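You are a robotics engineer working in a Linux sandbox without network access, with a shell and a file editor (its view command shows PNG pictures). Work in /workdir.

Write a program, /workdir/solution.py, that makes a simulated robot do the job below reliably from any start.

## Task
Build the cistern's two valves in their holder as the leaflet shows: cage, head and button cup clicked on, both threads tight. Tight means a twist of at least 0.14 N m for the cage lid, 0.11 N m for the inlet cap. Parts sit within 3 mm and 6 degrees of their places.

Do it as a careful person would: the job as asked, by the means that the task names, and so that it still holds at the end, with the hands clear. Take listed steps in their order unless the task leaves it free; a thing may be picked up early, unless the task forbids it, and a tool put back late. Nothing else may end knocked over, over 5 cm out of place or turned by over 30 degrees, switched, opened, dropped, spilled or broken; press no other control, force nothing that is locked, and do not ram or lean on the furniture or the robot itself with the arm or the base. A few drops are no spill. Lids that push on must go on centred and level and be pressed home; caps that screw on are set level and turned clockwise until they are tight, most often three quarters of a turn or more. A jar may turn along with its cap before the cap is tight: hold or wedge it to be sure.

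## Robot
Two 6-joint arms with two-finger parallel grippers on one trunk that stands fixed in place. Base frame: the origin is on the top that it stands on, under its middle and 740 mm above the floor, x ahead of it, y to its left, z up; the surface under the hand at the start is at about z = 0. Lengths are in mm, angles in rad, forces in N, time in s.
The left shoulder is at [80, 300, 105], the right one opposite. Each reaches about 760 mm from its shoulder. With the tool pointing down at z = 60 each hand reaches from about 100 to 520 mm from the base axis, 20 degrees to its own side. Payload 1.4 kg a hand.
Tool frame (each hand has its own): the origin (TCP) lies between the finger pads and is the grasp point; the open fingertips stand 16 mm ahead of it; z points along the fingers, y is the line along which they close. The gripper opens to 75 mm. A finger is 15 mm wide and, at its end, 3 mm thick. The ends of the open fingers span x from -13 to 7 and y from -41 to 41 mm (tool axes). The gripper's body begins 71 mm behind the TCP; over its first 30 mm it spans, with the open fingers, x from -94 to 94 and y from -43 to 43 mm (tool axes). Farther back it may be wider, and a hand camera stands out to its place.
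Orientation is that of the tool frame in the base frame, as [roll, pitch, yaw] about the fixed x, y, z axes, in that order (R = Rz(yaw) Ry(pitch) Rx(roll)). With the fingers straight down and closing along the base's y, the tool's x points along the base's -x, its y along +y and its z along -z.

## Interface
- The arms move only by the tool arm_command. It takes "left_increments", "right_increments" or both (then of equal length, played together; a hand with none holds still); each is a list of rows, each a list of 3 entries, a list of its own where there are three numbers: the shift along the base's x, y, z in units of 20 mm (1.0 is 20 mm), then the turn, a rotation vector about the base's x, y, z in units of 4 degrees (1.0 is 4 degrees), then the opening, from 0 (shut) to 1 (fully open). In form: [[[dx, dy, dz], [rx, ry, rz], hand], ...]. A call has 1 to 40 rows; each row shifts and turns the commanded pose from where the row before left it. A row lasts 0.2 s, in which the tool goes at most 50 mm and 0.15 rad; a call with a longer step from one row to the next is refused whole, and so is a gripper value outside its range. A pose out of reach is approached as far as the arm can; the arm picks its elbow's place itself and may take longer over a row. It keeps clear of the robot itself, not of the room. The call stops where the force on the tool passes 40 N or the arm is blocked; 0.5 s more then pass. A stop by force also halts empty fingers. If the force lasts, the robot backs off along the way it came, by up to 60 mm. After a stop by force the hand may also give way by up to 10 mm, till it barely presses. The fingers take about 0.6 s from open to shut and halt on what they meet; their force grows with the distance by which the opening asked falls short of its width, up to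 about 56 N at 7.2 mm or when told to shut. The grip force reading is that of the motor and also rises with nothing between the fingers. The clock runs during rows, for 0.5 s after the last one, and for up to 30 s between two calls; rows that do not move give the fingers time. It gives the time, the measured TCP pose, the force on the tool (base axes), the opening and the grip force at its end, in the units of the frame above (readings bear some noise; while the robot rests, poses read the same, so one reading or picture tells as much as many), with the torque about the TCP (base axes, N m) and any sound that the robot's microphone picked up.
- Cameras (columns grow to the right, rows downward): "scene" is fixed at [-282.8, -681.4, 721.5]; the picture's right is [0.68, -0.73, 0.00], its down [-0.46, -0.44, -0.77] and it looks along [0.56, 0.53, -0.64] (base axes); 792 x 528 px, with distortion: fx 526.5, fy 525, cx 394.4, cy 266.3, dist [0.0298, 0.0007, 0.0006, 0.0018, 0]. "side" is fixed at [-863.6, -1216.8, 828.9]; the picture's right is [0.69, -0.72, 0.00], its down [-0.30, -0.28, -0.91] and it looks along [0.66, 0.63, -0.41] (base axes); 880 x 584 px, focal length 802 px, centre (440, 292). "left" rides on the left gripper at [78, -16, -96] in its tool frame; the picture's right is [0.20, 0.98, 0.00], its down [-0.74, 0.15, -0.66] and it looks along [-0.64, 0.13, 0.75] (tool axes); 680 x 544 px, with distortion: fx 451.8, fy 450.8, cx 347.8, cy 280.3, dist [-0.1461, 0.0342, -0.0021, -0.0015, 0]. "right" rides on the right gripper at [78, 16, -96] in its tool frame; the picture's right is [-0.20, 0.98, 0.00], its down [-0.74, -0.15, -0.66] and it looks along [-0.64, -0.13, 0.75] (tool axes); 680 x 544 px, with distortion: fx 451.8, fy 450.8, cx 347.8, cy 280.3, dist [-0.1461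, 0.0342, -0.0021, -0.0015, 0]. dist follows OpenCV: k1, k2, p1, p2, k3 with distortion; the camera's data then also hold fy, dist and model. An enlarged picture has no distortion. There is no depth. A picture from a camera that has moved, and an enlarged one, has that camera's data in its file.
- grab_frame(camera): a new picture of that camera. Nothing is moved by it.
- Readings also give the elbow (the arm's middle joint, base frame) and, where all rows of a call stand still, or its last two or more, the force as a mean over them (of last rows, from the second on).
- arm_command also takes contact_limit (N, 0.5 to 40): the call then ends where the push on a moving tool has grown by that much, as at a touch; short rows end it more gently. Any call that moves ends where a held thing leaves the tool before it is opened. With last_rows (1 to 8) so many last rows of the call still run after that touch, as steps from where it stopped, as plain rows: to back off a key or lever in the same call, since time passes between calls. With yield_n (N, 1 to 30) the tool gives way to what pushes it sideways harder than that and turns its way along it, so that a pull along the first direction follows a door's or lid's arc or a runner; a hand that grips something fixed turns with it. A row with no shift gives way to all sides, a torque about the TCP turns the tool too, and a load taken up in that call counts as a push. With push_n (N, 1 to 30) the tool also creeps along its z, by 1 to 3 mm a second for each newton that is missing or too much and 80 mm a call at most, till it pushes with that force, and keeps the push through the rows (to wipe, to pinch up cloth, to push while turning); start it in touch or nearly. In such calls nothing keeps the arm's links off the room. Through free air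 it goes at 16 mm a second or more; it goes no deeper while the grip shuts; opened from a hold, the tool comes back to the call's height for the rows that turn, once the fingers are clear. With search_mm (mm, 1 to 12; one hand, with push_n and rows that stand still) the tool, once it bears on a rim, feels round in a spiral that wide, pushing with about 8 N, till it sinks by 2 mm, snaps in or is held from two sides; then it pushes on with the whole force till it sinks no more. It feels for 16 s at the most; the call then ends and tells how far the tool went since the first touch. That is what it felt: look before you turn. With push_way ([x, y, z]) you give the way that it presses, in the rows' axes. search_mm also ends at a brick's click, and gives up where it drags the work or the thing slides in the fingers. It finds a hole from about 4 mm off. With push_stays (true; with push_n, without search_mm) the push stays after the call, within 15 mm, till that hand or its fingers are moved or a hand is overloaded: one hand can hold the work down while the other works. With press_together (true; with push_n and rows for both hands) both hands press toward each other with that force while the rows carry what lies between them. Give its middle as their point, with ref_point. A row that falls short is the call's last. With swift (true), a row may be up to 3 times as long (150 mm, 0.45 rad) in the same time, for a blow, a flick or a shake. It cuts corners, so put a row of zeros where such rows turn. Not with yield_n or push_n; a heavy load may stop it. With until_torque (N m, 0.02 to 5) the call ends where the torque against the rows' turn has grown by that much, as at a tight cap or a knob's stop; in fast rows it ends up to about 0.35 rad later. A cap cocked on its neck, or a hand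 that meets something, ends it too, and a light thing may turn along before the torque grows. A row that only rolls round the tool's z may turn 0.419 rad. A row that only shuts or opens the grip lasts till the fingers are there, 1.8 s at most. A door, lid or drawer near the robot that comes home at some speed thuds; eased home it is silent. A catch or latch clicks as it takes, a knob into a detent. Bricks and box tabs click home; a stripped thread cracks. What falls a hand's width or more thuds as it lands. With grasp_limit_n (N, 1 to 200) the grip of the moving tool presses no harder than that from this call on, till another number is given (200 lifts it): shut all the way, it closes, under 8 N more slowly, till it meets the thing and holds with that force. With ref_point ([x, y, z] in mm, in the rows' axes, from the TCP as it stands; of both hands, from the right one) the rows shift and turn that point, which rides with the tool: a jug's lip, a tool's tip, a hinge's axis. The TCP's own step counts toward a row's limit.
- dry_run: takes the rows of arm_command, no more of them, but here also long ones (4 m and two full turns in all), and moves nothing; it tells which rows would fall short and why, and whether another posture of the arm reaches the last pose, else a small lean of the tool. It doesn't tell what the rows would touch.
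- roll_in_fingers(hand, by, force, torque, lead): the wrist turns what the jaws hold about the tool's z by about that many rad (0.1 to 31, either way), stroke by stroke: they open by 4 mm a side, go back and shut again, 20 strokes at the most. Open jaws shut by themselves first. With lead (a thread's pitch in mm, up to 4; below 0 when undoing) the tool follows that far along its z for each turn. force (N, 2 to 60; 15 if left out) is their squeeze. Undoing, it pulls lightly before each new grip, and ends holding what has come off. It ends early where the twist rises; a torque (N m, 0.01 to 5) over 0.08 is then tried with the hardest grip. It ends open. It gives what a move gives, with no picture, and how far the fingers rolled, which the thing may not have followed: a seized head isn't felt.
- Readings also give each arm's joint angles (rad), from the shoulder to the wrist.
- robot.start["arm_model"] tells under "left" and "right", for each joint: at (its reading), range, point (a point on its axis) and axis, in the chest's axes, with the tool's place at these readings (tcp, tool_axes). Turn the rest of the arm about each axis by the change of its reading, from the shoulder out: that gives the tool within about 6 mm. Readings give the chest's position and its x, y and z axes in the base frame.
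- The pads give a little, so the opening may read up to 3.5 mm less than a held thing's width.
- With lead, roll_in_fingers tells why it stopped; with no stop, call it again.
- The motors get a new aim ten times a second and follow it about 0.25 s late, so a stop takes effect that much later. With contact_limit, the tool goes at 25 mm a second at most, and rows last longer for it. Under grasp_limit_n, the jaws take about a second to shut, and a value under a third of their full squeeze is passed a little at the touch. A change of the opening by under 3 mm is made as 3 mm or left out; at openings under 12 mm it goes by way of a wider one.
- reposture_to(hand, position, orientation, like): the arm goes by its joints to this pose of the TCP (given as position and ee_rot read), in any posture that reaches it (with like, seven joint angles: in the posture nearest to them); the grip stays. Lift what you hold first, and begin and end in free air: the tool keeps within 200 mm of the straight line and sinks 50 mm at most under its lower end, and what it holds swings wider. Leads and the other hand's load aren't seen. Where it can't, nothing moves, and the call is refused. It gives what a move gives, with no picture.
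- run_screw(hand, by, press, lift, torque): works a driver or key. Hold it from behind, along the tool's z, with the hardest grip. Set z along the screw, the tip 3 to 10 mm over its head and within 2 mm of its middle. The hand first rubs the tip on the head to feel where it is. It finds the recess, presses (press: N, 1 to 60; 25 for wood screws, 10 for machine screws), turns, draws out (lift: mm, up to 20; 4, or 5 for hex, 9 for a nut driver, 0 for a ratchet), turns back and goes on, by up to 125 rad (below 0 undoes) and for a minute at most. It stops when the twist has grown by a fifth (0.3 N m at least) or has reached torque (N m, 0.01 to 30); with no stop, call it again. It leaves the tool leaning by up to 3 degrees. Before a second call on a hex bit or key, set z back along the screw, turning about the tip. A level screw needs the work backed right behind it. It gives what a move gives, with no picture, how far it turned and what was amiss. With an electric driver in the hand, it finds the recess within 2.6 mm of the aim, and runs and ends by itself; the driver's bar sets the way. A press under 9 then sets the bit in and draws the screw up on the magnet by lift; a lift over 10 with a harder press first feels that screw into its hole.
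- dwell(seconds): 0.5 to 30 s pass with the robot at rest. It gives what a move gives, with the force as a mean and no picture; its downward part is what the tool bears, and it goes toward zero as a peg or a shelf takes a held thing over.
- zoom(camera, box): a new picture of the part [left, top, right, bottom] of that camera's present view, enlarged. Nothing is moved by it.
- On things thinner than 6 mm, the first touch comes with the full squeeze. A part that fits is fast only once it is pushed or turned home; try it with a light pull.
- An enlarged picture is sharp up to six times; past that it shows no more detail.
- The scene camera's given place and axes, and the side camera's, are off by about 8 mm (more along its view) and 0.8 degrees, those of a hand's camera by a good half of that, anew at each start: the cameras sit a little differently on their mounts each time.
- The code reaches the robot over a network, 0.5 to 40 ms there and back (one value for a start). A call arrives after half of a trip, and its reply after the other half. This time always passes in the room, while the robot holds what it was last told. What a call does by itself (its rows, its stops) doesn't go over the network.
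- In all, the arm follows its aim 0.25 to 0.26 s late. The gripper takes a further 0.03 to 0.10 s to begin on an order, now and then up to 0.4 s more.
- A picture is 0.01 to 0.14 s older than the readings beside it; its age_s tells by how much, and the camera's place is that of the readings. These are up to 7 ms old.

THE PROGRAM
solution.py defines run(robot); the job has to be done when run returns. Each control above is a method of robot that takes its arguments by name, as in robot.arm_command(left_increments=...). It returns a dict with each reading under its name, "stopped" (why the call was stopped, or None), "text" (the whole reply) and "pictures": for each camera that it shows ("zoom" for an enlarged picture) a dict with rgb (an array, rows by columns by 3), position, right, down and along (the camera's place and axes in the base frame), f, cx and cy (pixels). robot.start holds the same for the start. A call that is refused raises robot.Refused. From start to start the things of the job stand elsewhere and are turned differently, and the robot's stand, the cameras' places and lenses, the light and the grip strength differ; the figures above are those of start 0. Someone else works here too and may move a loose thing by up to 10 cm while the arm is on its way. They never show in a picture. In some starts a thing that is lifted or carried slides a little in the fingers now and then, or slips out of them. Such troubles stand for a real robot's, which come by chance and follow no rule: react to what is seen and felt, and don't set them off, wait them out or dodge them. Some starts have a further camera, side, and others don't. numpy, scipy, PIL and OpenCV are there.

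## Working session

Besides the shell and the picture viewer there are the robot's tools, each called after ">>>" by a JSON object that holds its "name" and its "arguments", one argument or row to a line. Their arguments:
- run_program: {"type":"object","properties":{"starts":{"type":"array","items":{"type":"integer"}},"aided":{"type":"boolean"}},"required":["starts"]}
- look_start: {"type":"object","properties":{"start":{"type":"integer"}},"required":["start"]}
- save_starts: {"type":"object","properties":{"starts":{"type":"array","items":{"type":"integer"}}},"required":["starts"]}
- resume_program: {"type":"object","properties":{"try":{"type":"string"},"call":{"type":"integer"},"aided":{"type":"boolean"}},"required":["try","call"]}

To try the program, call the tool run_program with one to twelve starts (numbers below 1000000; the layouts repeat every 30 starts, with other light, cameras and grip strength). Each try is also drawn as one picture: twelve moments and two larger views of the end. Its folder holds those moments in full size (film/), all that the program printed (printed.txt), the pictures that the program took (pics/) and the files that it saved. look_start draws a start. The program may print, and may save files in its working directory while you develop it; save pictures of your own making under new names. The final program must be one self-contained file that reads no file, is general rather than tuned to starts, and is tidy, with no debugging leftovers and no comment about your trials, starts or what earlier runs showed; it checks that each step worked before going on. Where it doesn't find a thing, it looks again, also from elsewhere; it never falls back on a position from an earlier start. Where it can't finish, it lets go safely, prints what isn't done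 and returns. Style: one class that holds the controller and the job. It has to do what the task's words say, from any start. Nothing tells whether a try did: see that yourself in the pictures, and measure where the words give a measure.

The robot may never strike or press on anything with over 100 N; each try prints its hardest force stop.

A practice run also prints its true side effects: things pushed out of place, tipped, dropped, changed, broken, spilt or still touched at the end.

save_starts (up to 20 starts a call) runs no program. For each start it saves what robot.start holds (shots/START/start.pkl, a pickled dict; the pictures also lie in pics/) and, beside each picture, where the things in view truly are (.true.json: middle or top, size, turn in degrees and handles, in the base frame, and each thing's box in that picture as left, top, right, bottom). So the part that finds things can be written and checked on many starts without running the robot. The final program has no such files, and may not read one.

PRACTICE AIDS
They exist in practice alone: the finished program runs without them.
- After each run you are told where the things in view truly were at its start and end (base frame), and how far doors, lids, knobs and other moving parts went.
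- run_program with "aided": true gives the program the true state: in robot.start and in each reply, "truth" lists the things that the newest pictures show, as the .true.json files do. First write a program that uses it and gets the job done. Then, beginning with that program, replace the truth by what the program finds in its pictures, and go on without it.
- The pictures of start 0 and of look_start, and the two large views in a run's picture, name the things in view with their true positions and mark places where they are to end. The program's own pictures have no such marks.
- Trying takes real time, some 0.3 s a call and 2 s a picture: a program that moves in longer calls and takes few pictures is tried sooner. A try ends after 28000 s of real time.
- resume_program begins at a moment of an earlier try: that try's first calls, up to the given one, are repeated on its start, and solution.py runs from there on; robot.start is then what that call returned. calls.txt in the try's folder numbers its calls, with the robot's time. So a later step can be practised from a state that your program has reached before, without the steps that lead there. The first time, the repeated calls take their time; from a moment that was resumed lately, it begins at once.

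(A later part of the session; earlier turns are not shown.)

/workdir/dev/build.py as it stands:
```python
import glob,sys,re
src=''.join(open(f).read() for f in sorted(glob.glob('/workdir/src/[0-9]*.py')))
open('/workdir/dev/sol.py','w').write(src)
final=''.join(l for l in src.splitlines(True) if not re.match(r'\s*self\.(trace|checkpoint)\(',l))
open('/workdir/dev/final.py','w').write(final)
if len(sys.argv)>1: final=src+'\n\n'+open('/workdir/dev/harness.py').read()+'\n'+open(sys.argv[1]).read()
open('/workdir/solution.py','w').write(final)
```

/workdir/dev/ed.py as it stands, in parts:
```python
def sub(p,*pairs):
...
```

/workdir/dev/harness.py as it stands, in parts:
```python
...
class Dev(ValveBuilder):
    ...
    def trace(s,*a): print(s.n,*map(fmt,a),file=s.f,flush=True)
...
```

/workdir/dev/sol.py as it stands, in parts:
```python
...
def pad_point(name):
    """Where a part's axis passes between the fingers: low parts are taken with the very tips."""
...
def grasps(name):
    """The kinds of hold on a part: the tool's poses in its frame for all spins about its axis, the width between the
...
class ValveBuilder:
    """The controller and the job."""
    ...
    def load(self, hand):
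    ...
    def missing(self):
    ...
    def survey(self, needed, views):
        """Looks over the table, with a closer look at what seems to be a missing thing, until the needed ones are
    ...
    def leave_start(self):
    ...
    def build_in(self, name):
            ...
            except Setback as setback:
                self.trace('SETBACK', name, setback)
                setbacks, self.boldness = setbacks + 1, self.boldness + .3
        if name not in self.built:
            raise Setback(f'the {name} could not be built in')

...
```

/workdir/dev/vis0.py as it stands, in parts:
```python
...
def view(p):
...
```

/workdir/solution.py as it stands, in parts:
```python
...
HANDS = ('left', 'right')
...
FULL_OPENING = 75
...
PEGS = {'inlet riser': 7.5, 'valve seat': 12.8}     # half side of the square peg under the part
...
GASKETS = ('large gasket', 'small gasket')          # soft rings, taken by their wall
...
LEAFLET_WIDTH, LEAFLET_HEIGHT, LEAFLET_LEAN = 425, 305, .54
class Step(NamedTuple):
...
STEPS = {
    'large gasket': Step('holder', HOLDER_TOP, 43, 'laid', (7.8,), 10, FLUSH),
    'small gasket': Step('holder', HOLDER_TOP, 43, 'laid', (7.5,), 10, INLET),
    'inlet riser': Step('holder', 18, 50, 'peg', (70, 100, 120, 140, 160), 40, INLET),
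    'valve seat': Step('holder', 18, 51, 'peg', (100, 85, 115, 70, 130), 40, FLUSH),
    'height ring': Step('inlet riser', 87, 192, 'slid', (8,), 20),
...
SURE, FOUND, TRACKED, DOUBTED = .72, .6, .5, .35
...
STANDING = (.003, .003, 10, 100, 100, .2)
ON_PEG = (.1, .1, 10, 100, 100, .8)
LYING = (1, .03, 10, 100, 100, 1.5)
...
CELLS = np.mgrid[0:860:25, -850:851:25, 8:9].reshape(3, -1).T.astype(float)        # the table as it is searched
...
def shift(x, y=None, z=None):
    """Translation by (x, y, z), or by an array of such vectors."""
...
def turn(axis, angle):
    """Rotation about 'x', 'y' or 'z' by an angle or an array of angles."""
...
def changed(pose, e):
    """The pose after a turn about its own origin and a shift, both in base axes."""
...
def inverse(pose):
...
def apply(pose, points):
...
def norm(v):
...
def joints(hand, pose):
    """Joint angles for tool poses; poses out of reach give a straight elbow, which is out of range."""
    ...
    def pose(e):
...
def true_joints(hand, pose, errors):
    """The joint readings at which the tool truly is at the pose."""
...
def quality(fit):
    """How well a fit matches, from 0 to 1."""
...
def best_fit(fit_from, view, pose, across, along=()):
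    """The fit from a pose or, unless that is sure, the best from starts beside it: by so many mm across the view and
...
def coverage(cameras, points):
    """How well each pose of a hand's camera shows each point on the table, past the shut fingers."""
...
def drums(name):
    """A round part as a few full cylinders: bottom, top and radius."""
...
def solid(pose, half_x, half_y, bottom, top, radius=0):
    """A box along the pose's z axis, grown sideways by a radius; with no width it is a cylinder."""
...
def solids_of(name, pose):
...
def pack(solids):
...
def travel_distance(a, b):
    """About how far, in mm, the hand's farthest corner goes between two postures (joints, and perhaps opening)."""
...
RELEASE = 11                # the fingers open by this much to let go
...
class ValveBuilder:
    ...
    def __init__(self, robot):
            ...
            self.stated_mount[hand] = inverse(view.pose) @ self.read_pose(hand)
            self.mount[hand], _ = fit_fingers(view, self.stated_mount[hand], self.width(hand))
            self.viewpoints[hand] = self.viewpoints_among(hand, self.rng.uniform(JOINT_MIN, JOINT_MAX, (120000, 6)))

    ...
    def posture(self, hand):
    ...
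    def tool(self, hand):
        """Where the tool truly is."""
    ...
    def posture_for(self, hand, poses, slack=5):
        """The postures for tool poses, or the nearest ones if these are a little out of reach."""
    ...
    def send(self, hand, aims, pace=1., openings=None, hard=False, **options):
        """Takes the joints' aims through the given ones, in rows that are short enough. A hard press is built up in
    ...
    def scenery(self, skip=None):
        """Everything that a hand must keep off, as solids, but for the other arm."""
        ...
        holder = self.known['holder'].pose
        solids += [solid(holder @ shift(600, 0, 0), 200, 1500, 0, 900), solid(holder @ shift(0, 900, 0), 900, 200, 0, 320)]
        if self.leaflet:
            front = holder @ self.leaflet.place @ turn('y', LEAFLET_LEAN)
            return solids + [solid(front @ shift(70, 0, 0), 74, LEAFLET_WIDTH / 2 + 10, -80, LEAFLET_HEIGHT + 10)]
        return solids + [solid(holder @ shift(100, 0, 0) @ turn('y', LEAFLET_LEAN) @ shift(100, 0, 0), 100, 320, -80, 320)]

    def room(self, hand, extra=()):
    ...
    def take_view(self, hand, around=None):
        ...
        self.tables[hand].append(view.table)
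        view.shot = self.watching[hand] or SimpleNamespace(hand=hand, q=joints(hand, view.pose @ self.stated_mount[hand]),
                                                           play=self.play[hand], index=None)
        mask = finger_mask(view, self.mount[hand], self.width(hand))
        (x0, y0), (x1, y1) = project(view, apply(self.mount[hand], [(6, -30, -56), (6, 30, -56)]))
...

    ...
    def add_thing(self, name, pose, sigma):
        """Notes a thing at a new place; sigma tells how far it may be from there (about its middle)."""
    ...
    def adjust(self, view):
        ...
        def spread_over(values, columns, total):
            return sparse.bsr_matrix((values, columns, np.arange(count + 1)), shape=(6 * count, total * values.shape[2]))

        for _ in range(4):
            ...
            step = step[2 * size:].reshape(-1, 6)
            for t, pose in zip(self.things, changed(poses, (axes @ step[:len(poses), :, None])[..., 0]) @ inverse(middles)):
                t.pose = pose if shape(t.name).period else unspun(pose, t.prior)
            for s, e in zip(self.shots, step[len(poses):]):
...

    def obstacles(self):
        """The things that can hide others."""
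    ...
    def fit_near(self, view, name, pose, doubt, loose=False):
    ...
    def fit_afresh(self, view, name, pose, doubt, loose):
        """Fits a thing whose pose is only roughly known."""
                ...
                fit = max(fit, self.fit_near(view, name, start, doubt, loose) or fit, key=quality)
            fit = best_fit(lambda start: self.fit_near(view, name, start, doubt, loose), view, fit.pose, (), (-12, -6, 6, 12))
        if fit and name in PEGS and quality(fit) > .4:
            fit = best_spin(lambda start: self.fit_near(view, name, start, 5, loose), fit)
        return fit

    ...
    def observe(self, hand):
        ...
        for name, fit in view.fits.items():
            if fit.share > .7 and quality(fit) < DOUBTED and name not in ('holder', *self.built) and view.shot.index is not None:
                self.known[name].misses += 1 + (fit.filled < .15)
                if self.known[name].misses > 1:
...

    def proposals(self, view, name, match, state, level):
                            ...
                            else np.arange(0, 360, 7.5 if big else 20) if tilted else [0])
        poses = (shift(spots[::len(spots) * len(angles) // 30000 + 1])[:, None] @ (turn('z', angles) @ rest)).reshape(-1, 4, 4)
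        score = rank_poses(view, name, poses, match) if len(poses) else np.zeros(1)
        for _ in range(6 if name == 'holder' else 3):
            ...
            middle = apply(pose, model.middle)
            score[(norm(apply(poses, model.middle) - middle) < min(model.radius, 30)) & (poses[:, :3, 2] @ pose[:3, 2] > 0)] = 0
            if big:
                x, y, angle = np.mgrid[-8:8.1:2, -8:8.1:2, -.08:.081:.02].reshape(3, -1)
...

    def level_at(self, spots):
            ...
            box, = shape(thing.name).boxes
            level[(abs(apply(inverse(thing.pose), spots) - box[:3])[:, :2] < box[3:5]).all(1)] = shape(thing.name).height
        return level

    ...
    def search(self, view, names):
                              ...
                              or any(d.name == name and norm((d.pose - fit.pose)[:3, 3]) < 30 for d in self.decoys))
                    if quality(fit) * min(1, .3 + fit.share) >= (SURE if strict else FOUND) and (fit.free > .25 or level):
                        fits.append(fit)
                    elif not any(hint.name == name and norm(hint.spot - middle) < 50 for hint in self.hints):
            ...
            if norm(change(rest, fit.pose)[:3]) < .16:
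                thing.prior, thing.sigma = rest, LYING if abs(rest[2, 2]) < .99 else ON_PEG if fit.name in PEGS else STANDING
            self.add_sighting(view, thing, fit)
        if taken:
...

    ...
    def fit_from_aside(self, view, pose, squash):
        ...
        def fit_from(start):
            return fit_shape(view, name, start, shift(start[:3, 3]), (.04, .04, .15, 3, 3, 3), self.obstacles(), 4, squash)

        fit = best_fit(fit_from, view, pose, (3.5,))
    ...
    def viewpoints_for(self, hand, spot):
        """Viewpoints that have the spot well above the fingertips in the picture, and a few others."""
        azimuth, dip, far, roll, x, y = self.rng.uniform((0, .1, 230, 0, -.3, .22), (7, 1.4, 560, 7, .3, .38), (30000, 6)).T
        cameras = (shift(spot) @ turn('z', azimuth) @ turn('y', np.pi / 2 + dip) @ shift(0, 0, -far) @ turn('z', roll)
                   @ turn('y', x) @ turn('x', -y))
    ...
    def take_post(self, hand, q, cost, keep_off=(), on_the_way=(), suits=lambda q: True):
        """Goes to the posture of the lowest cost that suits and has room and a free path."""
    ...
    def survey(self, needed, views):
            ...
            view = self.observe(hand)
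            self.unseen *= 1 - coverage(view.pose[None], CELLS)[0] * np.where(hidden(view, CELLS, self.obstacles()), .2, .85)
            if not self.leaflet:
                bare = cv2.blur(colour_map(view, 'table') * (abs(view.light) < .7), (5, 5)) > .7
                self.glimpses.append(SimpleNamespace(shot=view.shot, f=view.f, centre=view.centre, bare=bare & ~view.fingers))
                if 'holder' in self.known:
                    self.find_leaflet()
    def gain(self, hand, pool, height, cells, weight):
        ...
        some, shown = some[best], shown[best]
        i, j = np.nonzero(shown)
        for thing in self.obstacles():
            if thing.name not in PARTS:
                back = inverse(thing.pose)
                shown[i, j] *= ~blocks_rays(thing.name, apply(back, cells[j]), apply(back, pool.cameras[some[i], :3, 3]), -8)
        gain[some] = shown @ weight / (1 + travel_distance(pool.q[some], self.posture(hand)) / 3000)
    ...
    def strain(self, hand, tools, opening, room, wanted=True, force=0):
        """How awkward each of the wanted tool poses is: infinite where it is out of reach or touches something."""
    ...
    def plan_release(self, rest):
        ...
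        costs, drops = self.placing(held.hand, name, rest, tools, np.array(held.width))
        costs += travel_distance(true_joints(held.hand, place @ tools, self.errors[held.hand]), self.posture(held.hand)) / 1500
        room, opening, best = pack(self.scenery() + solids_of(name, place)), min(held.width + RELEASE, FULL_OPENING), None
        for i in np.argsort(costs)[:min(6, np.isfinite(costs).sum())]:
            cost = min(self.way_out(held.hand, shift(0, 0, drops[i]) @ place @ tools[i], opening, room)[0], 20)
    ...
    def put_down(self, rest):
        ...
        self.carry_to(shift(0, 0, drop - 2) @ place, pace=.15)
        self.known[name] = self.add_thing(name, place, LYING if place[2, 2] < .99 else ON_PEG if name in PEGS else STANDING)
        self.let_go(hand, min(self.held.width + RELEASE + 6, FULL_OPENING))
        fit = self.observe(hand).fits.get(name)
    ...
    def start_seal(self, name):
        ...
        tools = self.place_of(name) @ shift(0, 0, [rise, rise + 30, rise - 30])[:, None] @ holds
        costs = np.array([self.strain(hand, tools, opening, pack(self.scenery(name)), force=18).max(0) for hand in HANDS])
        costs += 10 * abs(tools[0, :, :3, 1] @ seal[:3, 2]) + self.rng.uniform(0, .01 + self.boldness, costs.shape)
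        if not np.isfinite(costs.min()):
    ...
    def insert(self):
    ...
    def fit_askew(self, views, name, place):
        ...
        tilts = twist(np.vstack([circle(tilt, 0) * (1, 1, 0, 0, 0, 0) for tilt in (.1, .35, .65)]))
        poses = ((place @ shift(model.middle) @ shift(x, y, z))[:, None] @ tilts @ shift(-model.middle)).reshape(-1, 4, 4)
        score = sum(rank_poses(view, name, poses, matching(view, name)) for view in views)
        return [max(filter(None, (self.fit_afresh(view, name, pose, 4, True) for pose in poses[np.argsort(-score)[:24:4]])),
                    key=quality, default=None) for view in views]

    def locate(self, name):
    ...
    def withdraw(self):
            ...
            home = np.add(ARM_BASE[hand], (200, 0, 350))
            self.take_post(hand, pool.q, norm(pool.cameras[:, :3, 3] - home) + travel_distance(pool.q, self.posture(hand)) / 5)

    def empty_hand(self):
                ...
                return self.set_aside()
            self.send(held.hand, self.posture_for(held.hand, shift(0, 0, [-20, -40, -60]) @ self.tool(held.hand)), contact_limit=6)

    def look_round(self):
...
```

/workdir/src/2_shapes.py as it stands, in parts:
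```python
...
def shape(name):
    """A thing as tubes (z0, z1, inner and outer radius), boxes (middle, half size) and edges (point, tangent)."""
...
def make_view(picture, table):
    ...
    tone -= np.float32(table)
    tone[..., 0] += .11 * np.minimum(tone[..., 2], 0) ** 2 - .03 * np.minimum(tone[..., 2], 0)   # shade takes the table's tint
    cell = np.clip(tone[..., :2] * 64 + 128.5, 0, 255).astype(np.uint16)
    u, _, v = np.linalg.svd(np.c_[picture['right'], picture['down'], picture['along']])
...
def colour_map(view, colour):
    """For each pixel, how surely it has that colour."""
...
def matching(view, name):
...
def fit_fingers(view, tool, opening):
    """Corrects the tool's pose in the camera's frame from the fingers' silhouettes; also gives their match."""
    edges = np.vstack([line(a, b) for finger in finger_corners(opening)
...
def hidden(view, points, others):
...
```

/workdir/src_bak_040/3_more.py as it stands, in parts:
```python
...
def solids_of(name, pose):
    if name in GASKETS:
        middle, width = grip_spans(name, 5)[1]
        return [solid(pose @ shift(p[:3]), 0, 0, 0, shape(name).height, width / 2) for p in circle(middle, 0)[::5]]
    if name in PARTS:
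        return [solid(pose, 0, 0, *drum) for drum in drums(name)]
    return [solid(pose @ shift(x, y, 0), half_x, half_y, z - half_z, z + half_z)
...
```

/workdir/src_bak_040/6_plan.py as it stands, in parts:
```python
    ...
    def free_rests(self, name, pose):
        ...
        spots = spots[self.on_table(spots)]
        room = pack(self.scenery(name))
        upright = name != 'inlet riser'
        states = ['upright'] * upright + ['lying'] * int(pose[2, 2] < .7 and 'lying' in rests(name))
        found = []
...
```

```bash
cd /workdir/src; cp -r ../src ../src_054; sed -n 290,296p 2_shapes.py; sed -n 347,362p 2_shapes.py; sed -n 90,92p 3_more.py; sed -n 186,199p 3_more.py; sed -n 60,135p 1_base.py; sed -n 297,304p 1_base.py
```

```text
    return max((refine(align(shift(0, 0, z) @ tool)) for z in range(-20, 21, 4)), key=lambda fit: fit[1])


def behind_spheres(eyes, points, spheres):
    """For each eye and point: is one of the spheres (middle, radius) between them?"""
    sight, middles = points - eyes[..., None, :], spheres[:, :3] - eyes[..., None, :]
        slope = slope @ relative[:3, :3]
        jacobian = np.c_[np.cross(points, slope), slope]
        information, pull = jacobian.T * weight @ jacobian, jacobian.T * weight @ offset
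        carry, measured = adjoint(inverse(pose) @ frame), pose
        e = e + np.linalg.solve(carry.T @ information @ carry / r + np.diag(stiffness), carry.T @ pull / r - stiffness * e)
        pose = frame @ twist(e) @ inverse(frame) @ prior
    sharp = np.minimum(strength / 4, 1) * np.exp(-(offset / max(1.3, .45 / pixel)) ** 2)
    inner, outer = (pixels_at(colour_map(view, model.colour), uv + k * across / pixel, .5) for k in (-1.5, 1.5))
    filled = inner[points[:, 2] > model.height - 3] if model.colour == 'chrome' else inner[rim]
    around = pixels_at(colour_map(view, 'table'), uv + 3 * across / pixel, .5)
    return SimpleNamespace(name=name, pose=pose, share=share, strain=norm(e / sigma), uv=uv, free=around[rim].mean(),
                           rim=sharp[rim].mean(), creases=sharp[~rim].sum() / max(1, (~rim).sum()),
                           filled=filled.sum() / max(1, len(filled)), spilled=outer[rim].mean(), support=(sharp - .5).sum(),
                           relative=inverse(view.pose) @ measured, information=information, pull=pull)


    middle, width = wall_at(name, 4)
    ring = [solid(pose @ shift(p[:3]), 0, 0, 0, hollow, width / 2) for p in circle(middle, 0)[::5]] if hollow else []
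    return ring + [solid(pose, 0, 0, max(bottom, hollow), top, radius) for bottom, top, radius in drums(name) if top > hollow]

def pad_point(name):
    """Where a part's axis passes between the fingers: low parts are taken with the very tips."""
    tall = shape(name).height > 35.5 and name != 'inlet head'
    return np.array((2.5, 0, 12.3) if name in GASKETS else (-1, 0, 7) if name in PEGS else (-2, 0, 4) if tall else (1, 0, 10))


@lru_cache(None)
def grasps(name):
    """The kinds of hold on a part: the tool's poses in its frame for all spins about its axis, the width between the
    fingers and a cost. The cage can also be pinched by the wall at its foot, which reaches farther."""
    tilts = [*range(-150, 1, 15), 15, 25, 35, 44, 50, 56, 65, *range(75, 151, 15)]
    holds = [(height, tilt, name in GASKETS, .3 * rank) for rank, height in enumerate(STEPS[name].holds) for tilt in tilts]
    holds += [(4, tilt, True, 0) for tilt in (-165, -150, 150, 165, 180) if name == 'valve cage']
                           (5.5, 85.2)]),
    'inlet float': ('blue', sleeve(11.3, 27, 48, 2.5, 1.8)),
    'flush float': ('yellow', sleeve(11.6, 21.5, 36, 1.5)),
    'inlet head': ('white', [(0, 19), (11, 19), (11, 1.3), (12.3, 0), (16, 0), (16, 20), (21, 20), (21, 26), (18, 26),
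                             (18, 37), (17, 38), (14.8, 38), (14.8, 25), (0, 25)]),
    'valve cage': ('white', [(24.1, 1.4), (25.5, 0), (28, 0), (28, 106), (24, 106), (24, 119), (23, 120), (20, 120),
                             (20, 104), (24.1, 104)]),
    'inlet diaphragm': ('orange', [(0, 0), (12.4, 0), (13.4, 1), (13.4, 4.2), (6, 4.2), (6, 25.6), (4.9, 26.7),
                                   (0, 26.7)]),
    'inlet cap': ('grey', [(0, 27), (7, 27), (7, 12.8), (18.5, 12.8), (18.5, 1.2), (19.7, 0), (22.5, 0), (22.5, 15),
                           (11, 15), (11, 28.6), (9.6, 30), (0, 30)]),
    'cage lid': ('blue', [(9, 12.6), (24.5, 12.6), (24.5, 1), (25.5, 0), (28, 0), (28, 15.5), (13, 15.5), (13, 26.8),
                          (11.8, 28), (9, 28)]),
    'button cup': ('chrome', [(0, 13), (13.5, 13), (13.5, 1.2), (14.7, 0), (16.8, 0), (16.8, 14), (25, 14), (25, 27),
                              (22.8, 27), (21.6, 25.8), (21.6, 15.1), (0, 15.1)]),
    'full flush ring': ('chrome', sleeve(9.4, 21, 22, 1.3, 1.3)),
    'half flush stud': ('green', [(0, 0), (7.5, 0), (8.9, 1.4), (8.9, 29.6), (7.5, 31), (0, 31)]),
}
PEGS = {'inlet riser': 7.5, 'valve seat': 12.8}     # half side of the square peg under the part
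PEG_LENGTH = 22
SOFT = ('flush seal', 'inlet diaphragm')            # squashed by the fingers
GASKETS = ('large gasket', 'small gasket')          # soft rings, taken by their wall
TOPPLE = {'inlet head': 1.9, 'button cup': 1.75}    # tilts from which these settle on their side
THIN = 5                                            # a wall that thin can be pinched at any slant
HOLDER_TOP, BLOCK_TOP = 40, 26
FLUSH, INLET = 68, -68                              # the sockets along the holder, whose x axis points to the leaflet
BLOCKS = {'flush block': 14, 'inlet block': 8.5}    # spare stands beside the holder: half side of the socket
LEAFLET_WIDTH, LEAFLET_HEIGHT, LEAFLET_LEAN = 425, 305, .54


class Step(NamedTuple):
    on: str             # what the part goes on
    seat: float         # the height of its foot there, once it is home
    entry: float        # the height at which the two first meet
    joint: str          # laid, peg, slid, tight, click or thread
    holds: tuple        # the heights at which the fingers may take it
    force: float        # their squeeze
    y: float = 0

    @property
    def rise(self):
        return self.entry - self.seat


# The leaflet's steps in their order.
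STEPS = {
    'large gasket': Step('holder', HOLDER_TOP, 43, 'laid', (7.8,), 10, FLUSH),
    'small gasket': Step('holder', HOLDER_TOP, 43, 'laid', (7.5,), 10, INLET),
    'inlet riser': Step('holder', 18, 50, 'peg', (70, 100, 120, 140, 160), 40, INLET),
    'valve seat': Step('holder', 18, 51, 'peg', (100, 85, 115, 70, 130), 40, FLUSH),
    'height ring': Step('inlet riser', 87, 192, 'slid', (8,), 20),
    'flush seal': Step('valve seat', 51, 153, 'tight', (12, 14), 5),
    'lift tube': Step('valve seat', 67, 153, 'slid', (45, 60, 72), 25),
    'inlet float': Step('inlet riser', 101, 192, 'slid', (28, 38), 20),
    'flush float': Step('lift tube', 3.6, 86, 'slid', (20, 28), 20),
    'inlet head': Step('inlet riser', 173.7, 192, 'click', (23, 33.5), 45),
    'valve cage': Step('valve seat', 41, 153, 'click', (75, 90, 60), 45),
    'inlet diaphragm': Step('inlet head', 25.7, 38, 'laid', (21,), 8),
    'inlet cap': Step('inlet head', 26.5, 52.4, 'thread', (8, 22.5), 17),
    'cage lid': Step('valve cage', 107.4, 120, 'thread', (8, 22.5), 17),
    'button cup': Step('cage lid', 15.5, 28, 'click', (19,), 45),
    'full flush ring': Step('button cup', 15.1, 27, 'laid', (19, 11), 20),
    'half flush stud': Step('full flush ring', 0, 22, 'laid', (28, 16), 15),
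}

PERCH = 4                                           # the seal is first set this far down on its rod
FIRM = 40                                           # the squeeze on the seal once the rod is through it
TIGHT = {'inlet cap': .11, 'cage lid': .14}         # the twist that is asked for, N m
SETBACKS = 9                                        # a step is given up after more than these
FREE_TWIST = .08                                    # what is felt as a rule while a cap runs free

# Hues as log(red / green) and log(blue / green), both taken relative to the table.
HUES = {'table': (0, 0), 'plain': (.28, -.01), 'wood': (.52, -.36), 'red': (1.28, -.01), 'orange': (.84, -.86),
        'yellow': (.46, -1.28), 'green': (-.5, -.5), 'blue': (-.35, .47)}
TABLE_HUE = (-.29, -.04, 4.7)
BRIGHTNESS = {'black': (-9, -.3), 'grey': (-1.05, .7), 'white': (-.6, 9), 'chrome': (-9, 9)}
    """How far the joints truly are from their readings: an offset, and sag under the weight they carry."""
    upper, fore, pitch = q[..., 1], q[..., 1] + q[..., 2] - ELBOW_BEND, q[..., 1:4].sum(-1)
    wrist = np.sin(pitch) * (.9 + .57 * np.cos(q[..., 4]))
    elbow = wrist + 4.85 * np.sin(fore)
    zero = 0 * wrist
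    load = np.stack([zero, elbow + 8.25 * np.sin(upper), elbow, wrist, .57 * np.cos(pitch) * np.sin(q[..., 4]), zero], -1)
    return errors[..., :6] + load * errors[..., [16, 16, 17, 18, 19, 19]]
```

```bash
cd /workdir/dev; python - <<'EOF'
from ed import *
sub('1',
"    load = np.stack([zero, elbow + 8.25 * np.sin(upper), elbow, wrist, .57 * np.cos(pitch) * np.sin(q[..., 4]), zero], -1)\n",
"    shoulder, sideways = elbow + 8.25 * np.sin(upper), .57 * np.cos(pitch) * np.sin(q[..., 4])\n    load = np.stack([zero, shoulder, elbow, wrist, sideways, zero], -1)\n",
"SETBACKS = 9                                        #","SETBACKS = 16                                       #")
sub('2',
"    tone[..., 0] += .11 * np.minimum(tone[..., 2], 0) ** 2 - .03 * np.minimum(tone[..., 2], 0)   # shade takes the table's tint\n",
"    shade = np.minimum(tone[..., 2], 0)\n    tone[..., 0] += .11 * shade ** 2 - .03 * shade          # shade takes the table's tint\n",
"        e = e + np.linalg.solve(carry.T @ information @ carry / r + np.diag(stiffness), carry.T @ pull / r - stiffness * e)\n",
"        e = e + np.linalg.solve(carry.T @ information @ carry / r + np.diag(stiffness),\n                                carry.T @ pull / r - stiffness * e)\n",
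"""spilled=outer[rim].mean(), support=(sharp - .5).sum(),
                           relative=inverse(view.pose) @ measured, information=information, pull=pull)""",
"""spilled=outer[rim].mean(),
                           support=(sharp - .5).sum(), relative=inverse(view.pose) @ measured,
                           information=information, pull=pull)""",
"silhouettes; also gives their match.","silhouettes.",
"for z in range(-20, 21, 4)), key=lambda fit: fit[1])","for z in range(-20, 21, 4)), key=lambda fit: fit[1])[0]")
sub('3',
"    return ring + [solid(pose, 0, 0, max(bottom, hollow), top, radius) for bottom, top, radius in drums(name) if top > hollow]\n",
"    return ring + [solid(pose, 0, 0, max(bottom, hollow), top, radius)\n                   for bottom, top, radius in drums(name) if top > hollow]\n",
"""    tall = shape(name).height > 35.5 and name != 'inlet head'
    return np.array((2.5, 0, 12.3) if name in GASKETS else (-1, 0, 7) if name in PEGS else (-2, 0, 4) if tall else (1, 0, 10))
""","""    if name in GASKETS:
        return np.array((2.5, 0, 12.3))
    tall = shape(name).height > 35.5 and name != 'inlet head'
    return np.array((-1, 0, 7) if name in PEGS else (-2, 0, 4) if tall else (1, 0, 10))
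""",
"    holds = [(height, tilt, name in GASKETS, .3 * rank) for rank, height in enumerate(STEPS[name].holds) for tilt in tilts]\n",
"    holds = [(height, tilt, name in GASKETS, .3 * rank)\n             for rank, height in enumerate(STEPS[name].holds) for tilt in tilts]\n")
sub('4',
"self.mount[hand], _ = fit_fingers","self.mount[hand] = fit_fingers",
"        solids += [solid(holder @ shift(600, 0, 0), 200, 1500, 0, 900), solid(holder @ shift(0, 900, 0), 900, 200, 0, 320)]\n",
"        solids += [solid(holder @ shift(600, 0, 0), 200, 1500, 0, 900),         # the wall\n                   solid(holder @ shift(0, 900, 0), 900, 200, 0, 320)]          # the next table\n",
"        return solids + [solid(holder @ shift(100, 0, 0) @ turn('y', LEAFLET_LEAN) @ shift(100, 0, 0), 100, 320, -80, 320)]\n",
"        front = holder @ shift(100, 0, 0) @ turn('y', LEAFLET_LEAN)\n        return solids + [solid(front @ shift(100, 0, 0), 100, 320, -80, 320)]\n")
sub('5',
"""        view.shot = self.watching[hand] or SimpleNamespace(hand=hand, q=joints(hand, view.pose @ self.stated_mount[hand]),
                                                           play=self.play[hand], index=None)
""","""        q = joints(hand, view.pose @ self.stated_mount[hand])
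        view.shot = self.watching[hand] or SimpleNamespace(hand=hand, q=q, play=self.play[hand], index=None)
""",
"            return sparse.bsr_matrix((values, columns, np.arange(count + 1)), shape=(6 * count, total * values.shape[2]))\n",
"            return sparse.bsr_matrix((values, columns, np.arange(count + 1)), (6 * count, total * values.shape[2]))\n",
"            for t, pose in zip(self.things, changed(poses, (axes @ step[:len(poses), :, None])[..., 0]) @ inverse(middles)):\n",
"            poses = changed(poses, (axes @ step[:len(poses), :, None])[..., 0])\n            for t, pose in zip(self.things, poses @ inverse(middles)):\n",
"            fit = best_fit(lambda start: self.fit_near(view, name, start, doubt, loose), view, fit.pose, (), (-12, -6, 6, 12))\n",
"            fit = best_fit(lambda start: self.fit_near(view, name, start, doubt, loose), view, fit.pose, (),\n                           (-12, -6, 6, 12))\n",
"            if fit.share > .7 and quality(fit) < DOUBTED and name not in ('holder', *self.built) and view.shot.index is not None:\n",
"            loose = name not in ('holder', *self.built)\n            if loose and fit.share > .7 and quality(fit) < DOUBTED and view.shot.index is not None:\n",
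"        poses = (shift(spots[::len(spots) * len(angles) // 30000 + 1])[:, None] @ (turn('z', angles) @ rest)).reshape(-1, 4, 4)\n",
"        spots = spots[::len(spots) * len(angles) // 30000 + 1]\n        poses = (shift(spots)[:, None] @ (turn('z', angles) @ rest)).reshape(-1, 4, 4)\n",
"            score[(norm(apply(poses, model.middle) - middle) < min(model.radius, 30)) & (poses[:, :3, 2] @ pose[:3, 2] > 0)] = 0\n",
"            same_way = poses[:, :3, 2] @ pose[:3, 2] > 0\n            score[(norm(apply(poses, model.middle) - middle) < min(model.radius, 30)) & same_way] = 0\n",
"            level[(abs(apply(inverse(thing.pose), spots) - box[:3])[:, :2] < box[3:5]).all(1)] = shape(thing.name).height\n",
"            over = (abs(apply(inverse(thing.pose), spots) - box[:3])[:, :2] < box[3:5]).all(1)\n            level[over] = shape(thing.name).height\n",
"                    if quality(fit) * min(1, .3 + fit.share) >= (SURE if strict else FOUND) and (fit.free > .25 or level):\n",
"                    needed = SURE if strict else FOUND\n                    if quality(fit) * min(1, .3 + fit.share) >= needed and (fit.free > .25 or level):\n",
"                thing.prior, thing.sigma = rest, LYING if abs(rest[2, 2]) < .99 else ON_PEG if fit.name in PEGS else STANDING\n",
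"                thing.prior = rest\n                thing.sigma = LYING if abs(rest[2, 2]) < .99 else ON_PEG if fit.name in PEGS else STANDING\n",
"            return fit_shape(view, name, start, shift(start[:3, 3]), (.04, .04, .15, 3, 3, 3), self.obstacles(), 4, squash)\n",
"            sigma = (.04, .04, .15, 3, 3, 3)\n            return fit_shape(view, name, start, shift(start[:3, 3]), sigma, self.obstacles(), 4, squash)\n",
"        azimuth, dip, far, roll, x, y = self.rng.uniform((0, .1, 230, 0, -.3, .22), (7, 1.4, 560, 7, .3, .38), (30000, 6)).T\n",
"        least, most = (0, .1, 230, 0, -.3, .22), (7, 1.4, 560, 7, .3, .38)\n        azimuth, dip, far, roll, x, y = self.rng.uniform(least, most, (30000, 6)).T\n",
"            self.unseen *= 1 - coverage(view.pose[None], CELLS)[0] * np.where(hidden(view, CELLS, self.obstacles()), .2, .85)\n",
"            shown = np.where(hidden(view, CELLS, self.obstacles()), .2, .85)\n            self.unseen *= 1 - coverage(view.pose[None], CELLS)[0] * shown\n",
"""                bare = cv2.blur(colour_map(view, 'table') * (abs(view.light) < .7), (5, 5)) > .7
                self.glimpses.append(SimpleNamespace(shot=view.shot, f=view.f, centre=view.centre, bare=bare & ~view.fingers))
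""","""                bare = (cv2.blur(colour_map(view, 'table') * (abs(view.light) < .7), (5, 5)) > .7) & ~view.fingers
                self.glimpses.append(SimpleNamespace(shot=view.shot, f=view.f, centre=view.centre, bare=bare))
""",
"""        i, j = np.nonzero(shown)
""","""        i, j = np.nonzero(shown)
        eyes = pool.cameras[some[i], :3, 3]
""",
"apply(back, pool.cameras[some[i], :3, 3]), -8)","apply(back, eyes), -8)")
sub('6',
"        costs += travel_distance(true_joints(held.hand, place @ tools, self.errors[held.hand]), self.posture(held.hand)) / 1500\n        room, opening, best = pack(self.scenery() + solids_of(name, place)), min(held.width + RELEASE, FULL_OPENING), None\n",
"        postures = true_joints(held.hand, place @ tools, self.errors[held.hand])\n        costs += travel_distance(postures, self.posture(held.hand)) / 1500\n        room, opening = pack(self.scenery() + solids_of(name, place)), min(held.width + RELEASE, FULL_OPENING)\n        best = None\n")
sub('7',
"        self.known[name] = self.add_thing(name, place, LYING if place[2, 2] < .99 else ON_PEG if name in PEGS else STANDING)\n",
"        sigma = LYING if place[2, 2] < .99 else ON_PEG if name in PEGS else STANDING\n        self.known[name] = self.add_thing(name, place, sigma)\n",
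"        costs = np.array([self.strain(hand, tools, opening, pack(self.scenery(name)), force=18).max(0) for hand in HANDS])\n",
"        room = pack(self.scenery(name))\n        costs = np.array([self.strain(hand, tools, opening, room, force=18).max(0) for hand in HANDS])\n",
"""        poses = ((place @ shift(model.middle) @ shift(x, y, z))[:, None] @ tilts @ shift(-model.middle)).reshape(-1, 4, 4)
        score = sum(rank_poses(view, name, poses, matching(view, name)) for view in views)
        return [max(filter(None, (self.fit_afresh(view, name, pose, 4, True) for pose in poses[np.argsort(-score)[:24:4]])),
                    key=quality, default=None) for view in views]
""","""        middles = place @ shift(model.middle) @ shift(x, y, z)
        poses = (middles[:, None] @ tilts @ shift(-model.middle)).reshape(-1, 4, 4)
        score = sum(rank_poses(view, name, poses, matching(view, name)) for view in views)
        starts = poses[np.argsort(-score)[:24:4]]
        return [max(filter(None, (self.fit_afresh(view, name, start, 4, True) for start in starts)),
                    key=quality, default=None) for view in views]
""",
"            self.take_post(hand, pool.q, norm(pool.cameras[:, :3, 3] - home) + travel_distance(pool.q, self.posture(hand)) / 5)\n",
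"            cost = norm(pool.cameras[:, :3, 3] - home) + travel_distance(pool.q, self.posture(hand)) / 5\n            self.take_post(hand, pool.q, cost)\n",
"            self.send(held.hand, self.posture_for(held.hand, shift(0, 0, [-20, -40, -60]) @ self.tool(held.hand)), contact_limit=6)\n",
"            down = shift(0, 0, [-20, -40, -60]) @ self.tool(held.hand)\n            self.send(held.hand, self.posture_for(held.hand, down), contact_limit=6)\n",
"                self.trace('SETBACK', name, setback)\n","                self.trace('SETBACK', name, setback)\n                print(f'{name}: {setback}')\n",
)
EOF
python build.py; awk 'length>120 {print FNR": "$0}' ../solution.py; grep -n "shade" ../src/2_shapes.py; python -c "
import sys; sys.path.insert(0,'/workdir'); import solution; print('ok')"; sed -n 168,182p ../src/2_shapes.py
```

```text
148:    """For each hue, how well every pair of log ratios matches it; shine pales a colour, shade deepens it."""
176:    shade = np.minimum(tone[..., 2], 0)
177:    tone[..., 0] += .11 * shade ** 2 - .03 * shade          # shade takes the table's tint
ok
    tone = cv2.transform(np.log(image + 6), np.float32([[1, -1, 0], [0, -1, 1], [1 / 3] * 3]))
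    sample = tone[::6, ::6].reshape(-1, 3)
    sample = sample[norm(sample[:, :2] - table[:2]) < .15]
    for reach in (.12, .07):
        alike = sample[(norm(sample[:, :2] - table[:2]) < reach) & (abs(sample[:, 2] - table[2]) < .8)]
        if len(alike) > 600:
            table = np.median(alike, 0)
    tone -= np.float32(table)
    shade = np.minimum(tone[..., 2], 0)
    tone[..., 0] += .11 * shade ** 2 - .03 * shade          # shade takes the table's tint
    cell = np.clip(tone[..., :2] * 64 + 128.5, 0, 255).astype(np.uint16)
    u, _, v = np.linalg.svd(np.c_[picture['right'], picture['down'], picture['along']])
    pose = shift(picture['position'])
    pose[:3, :3] = u @ v
    return SimpleNamespace(image=image, f=f, centre=centre, pose=pose, table=table, colours={},
```

```bash
cd /workdir/dev; export OMP_NUM_THREADS=1; ls ../shots | head -3; ls ../shots/0; cat > smoke.py <<'EOF'
import sys,pickle,time; sys.path.insert(0,'/workdir')
from solution import *
class R:
    class Refused(Exception): pass
    def __init__(s,n): s.start=pickle.load(open('/workdir/shots/%d/start.pkl'%n,'rb'))
    def grab_frame(s,camera): return dict(pictures=s.start['pictures'],text='',stopped=None)
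    def arm_command(s,**k): return dict(text='',stopped=None)
    def dry_run(s,**k): return dict(text='',stopped=None)
for n in (1,2):
    b=ValveBuilder(R(n))
    b.leave_start()
    try: b.survey(b.missing(),3)
    except Setback as e: print(e)
    print(list(b.known))
    print(pad_point('large gasket'),pad_point('valve seat'),len(grasps('valve cage').tools))
EOF
python smoke.py; python -m pyflakes ../solution.py 2>&1 | head -3; diff <(cat ../src_054/[0-9]*.py) sol.py | grep -c '^>'; tail -5 ../solution.py
```

```text
0
1
10
pics
start.pkl
['cage lid', 'full flush ring']
[ 2.5  0.  12.3] [-1  0  7] 74
['half flush stud', 'height ring']
[ 2.5  0.  12.3] [-1  0  7] 74
python3.13: No module named pyflakes
70

def run(robot):
    builder = ValveBuilder(robot)
    builder.look_round()
    builder.build()
```

```bash
cd /workdir; cmp solution.py dev/final.py && echo same
```

```text
same
```

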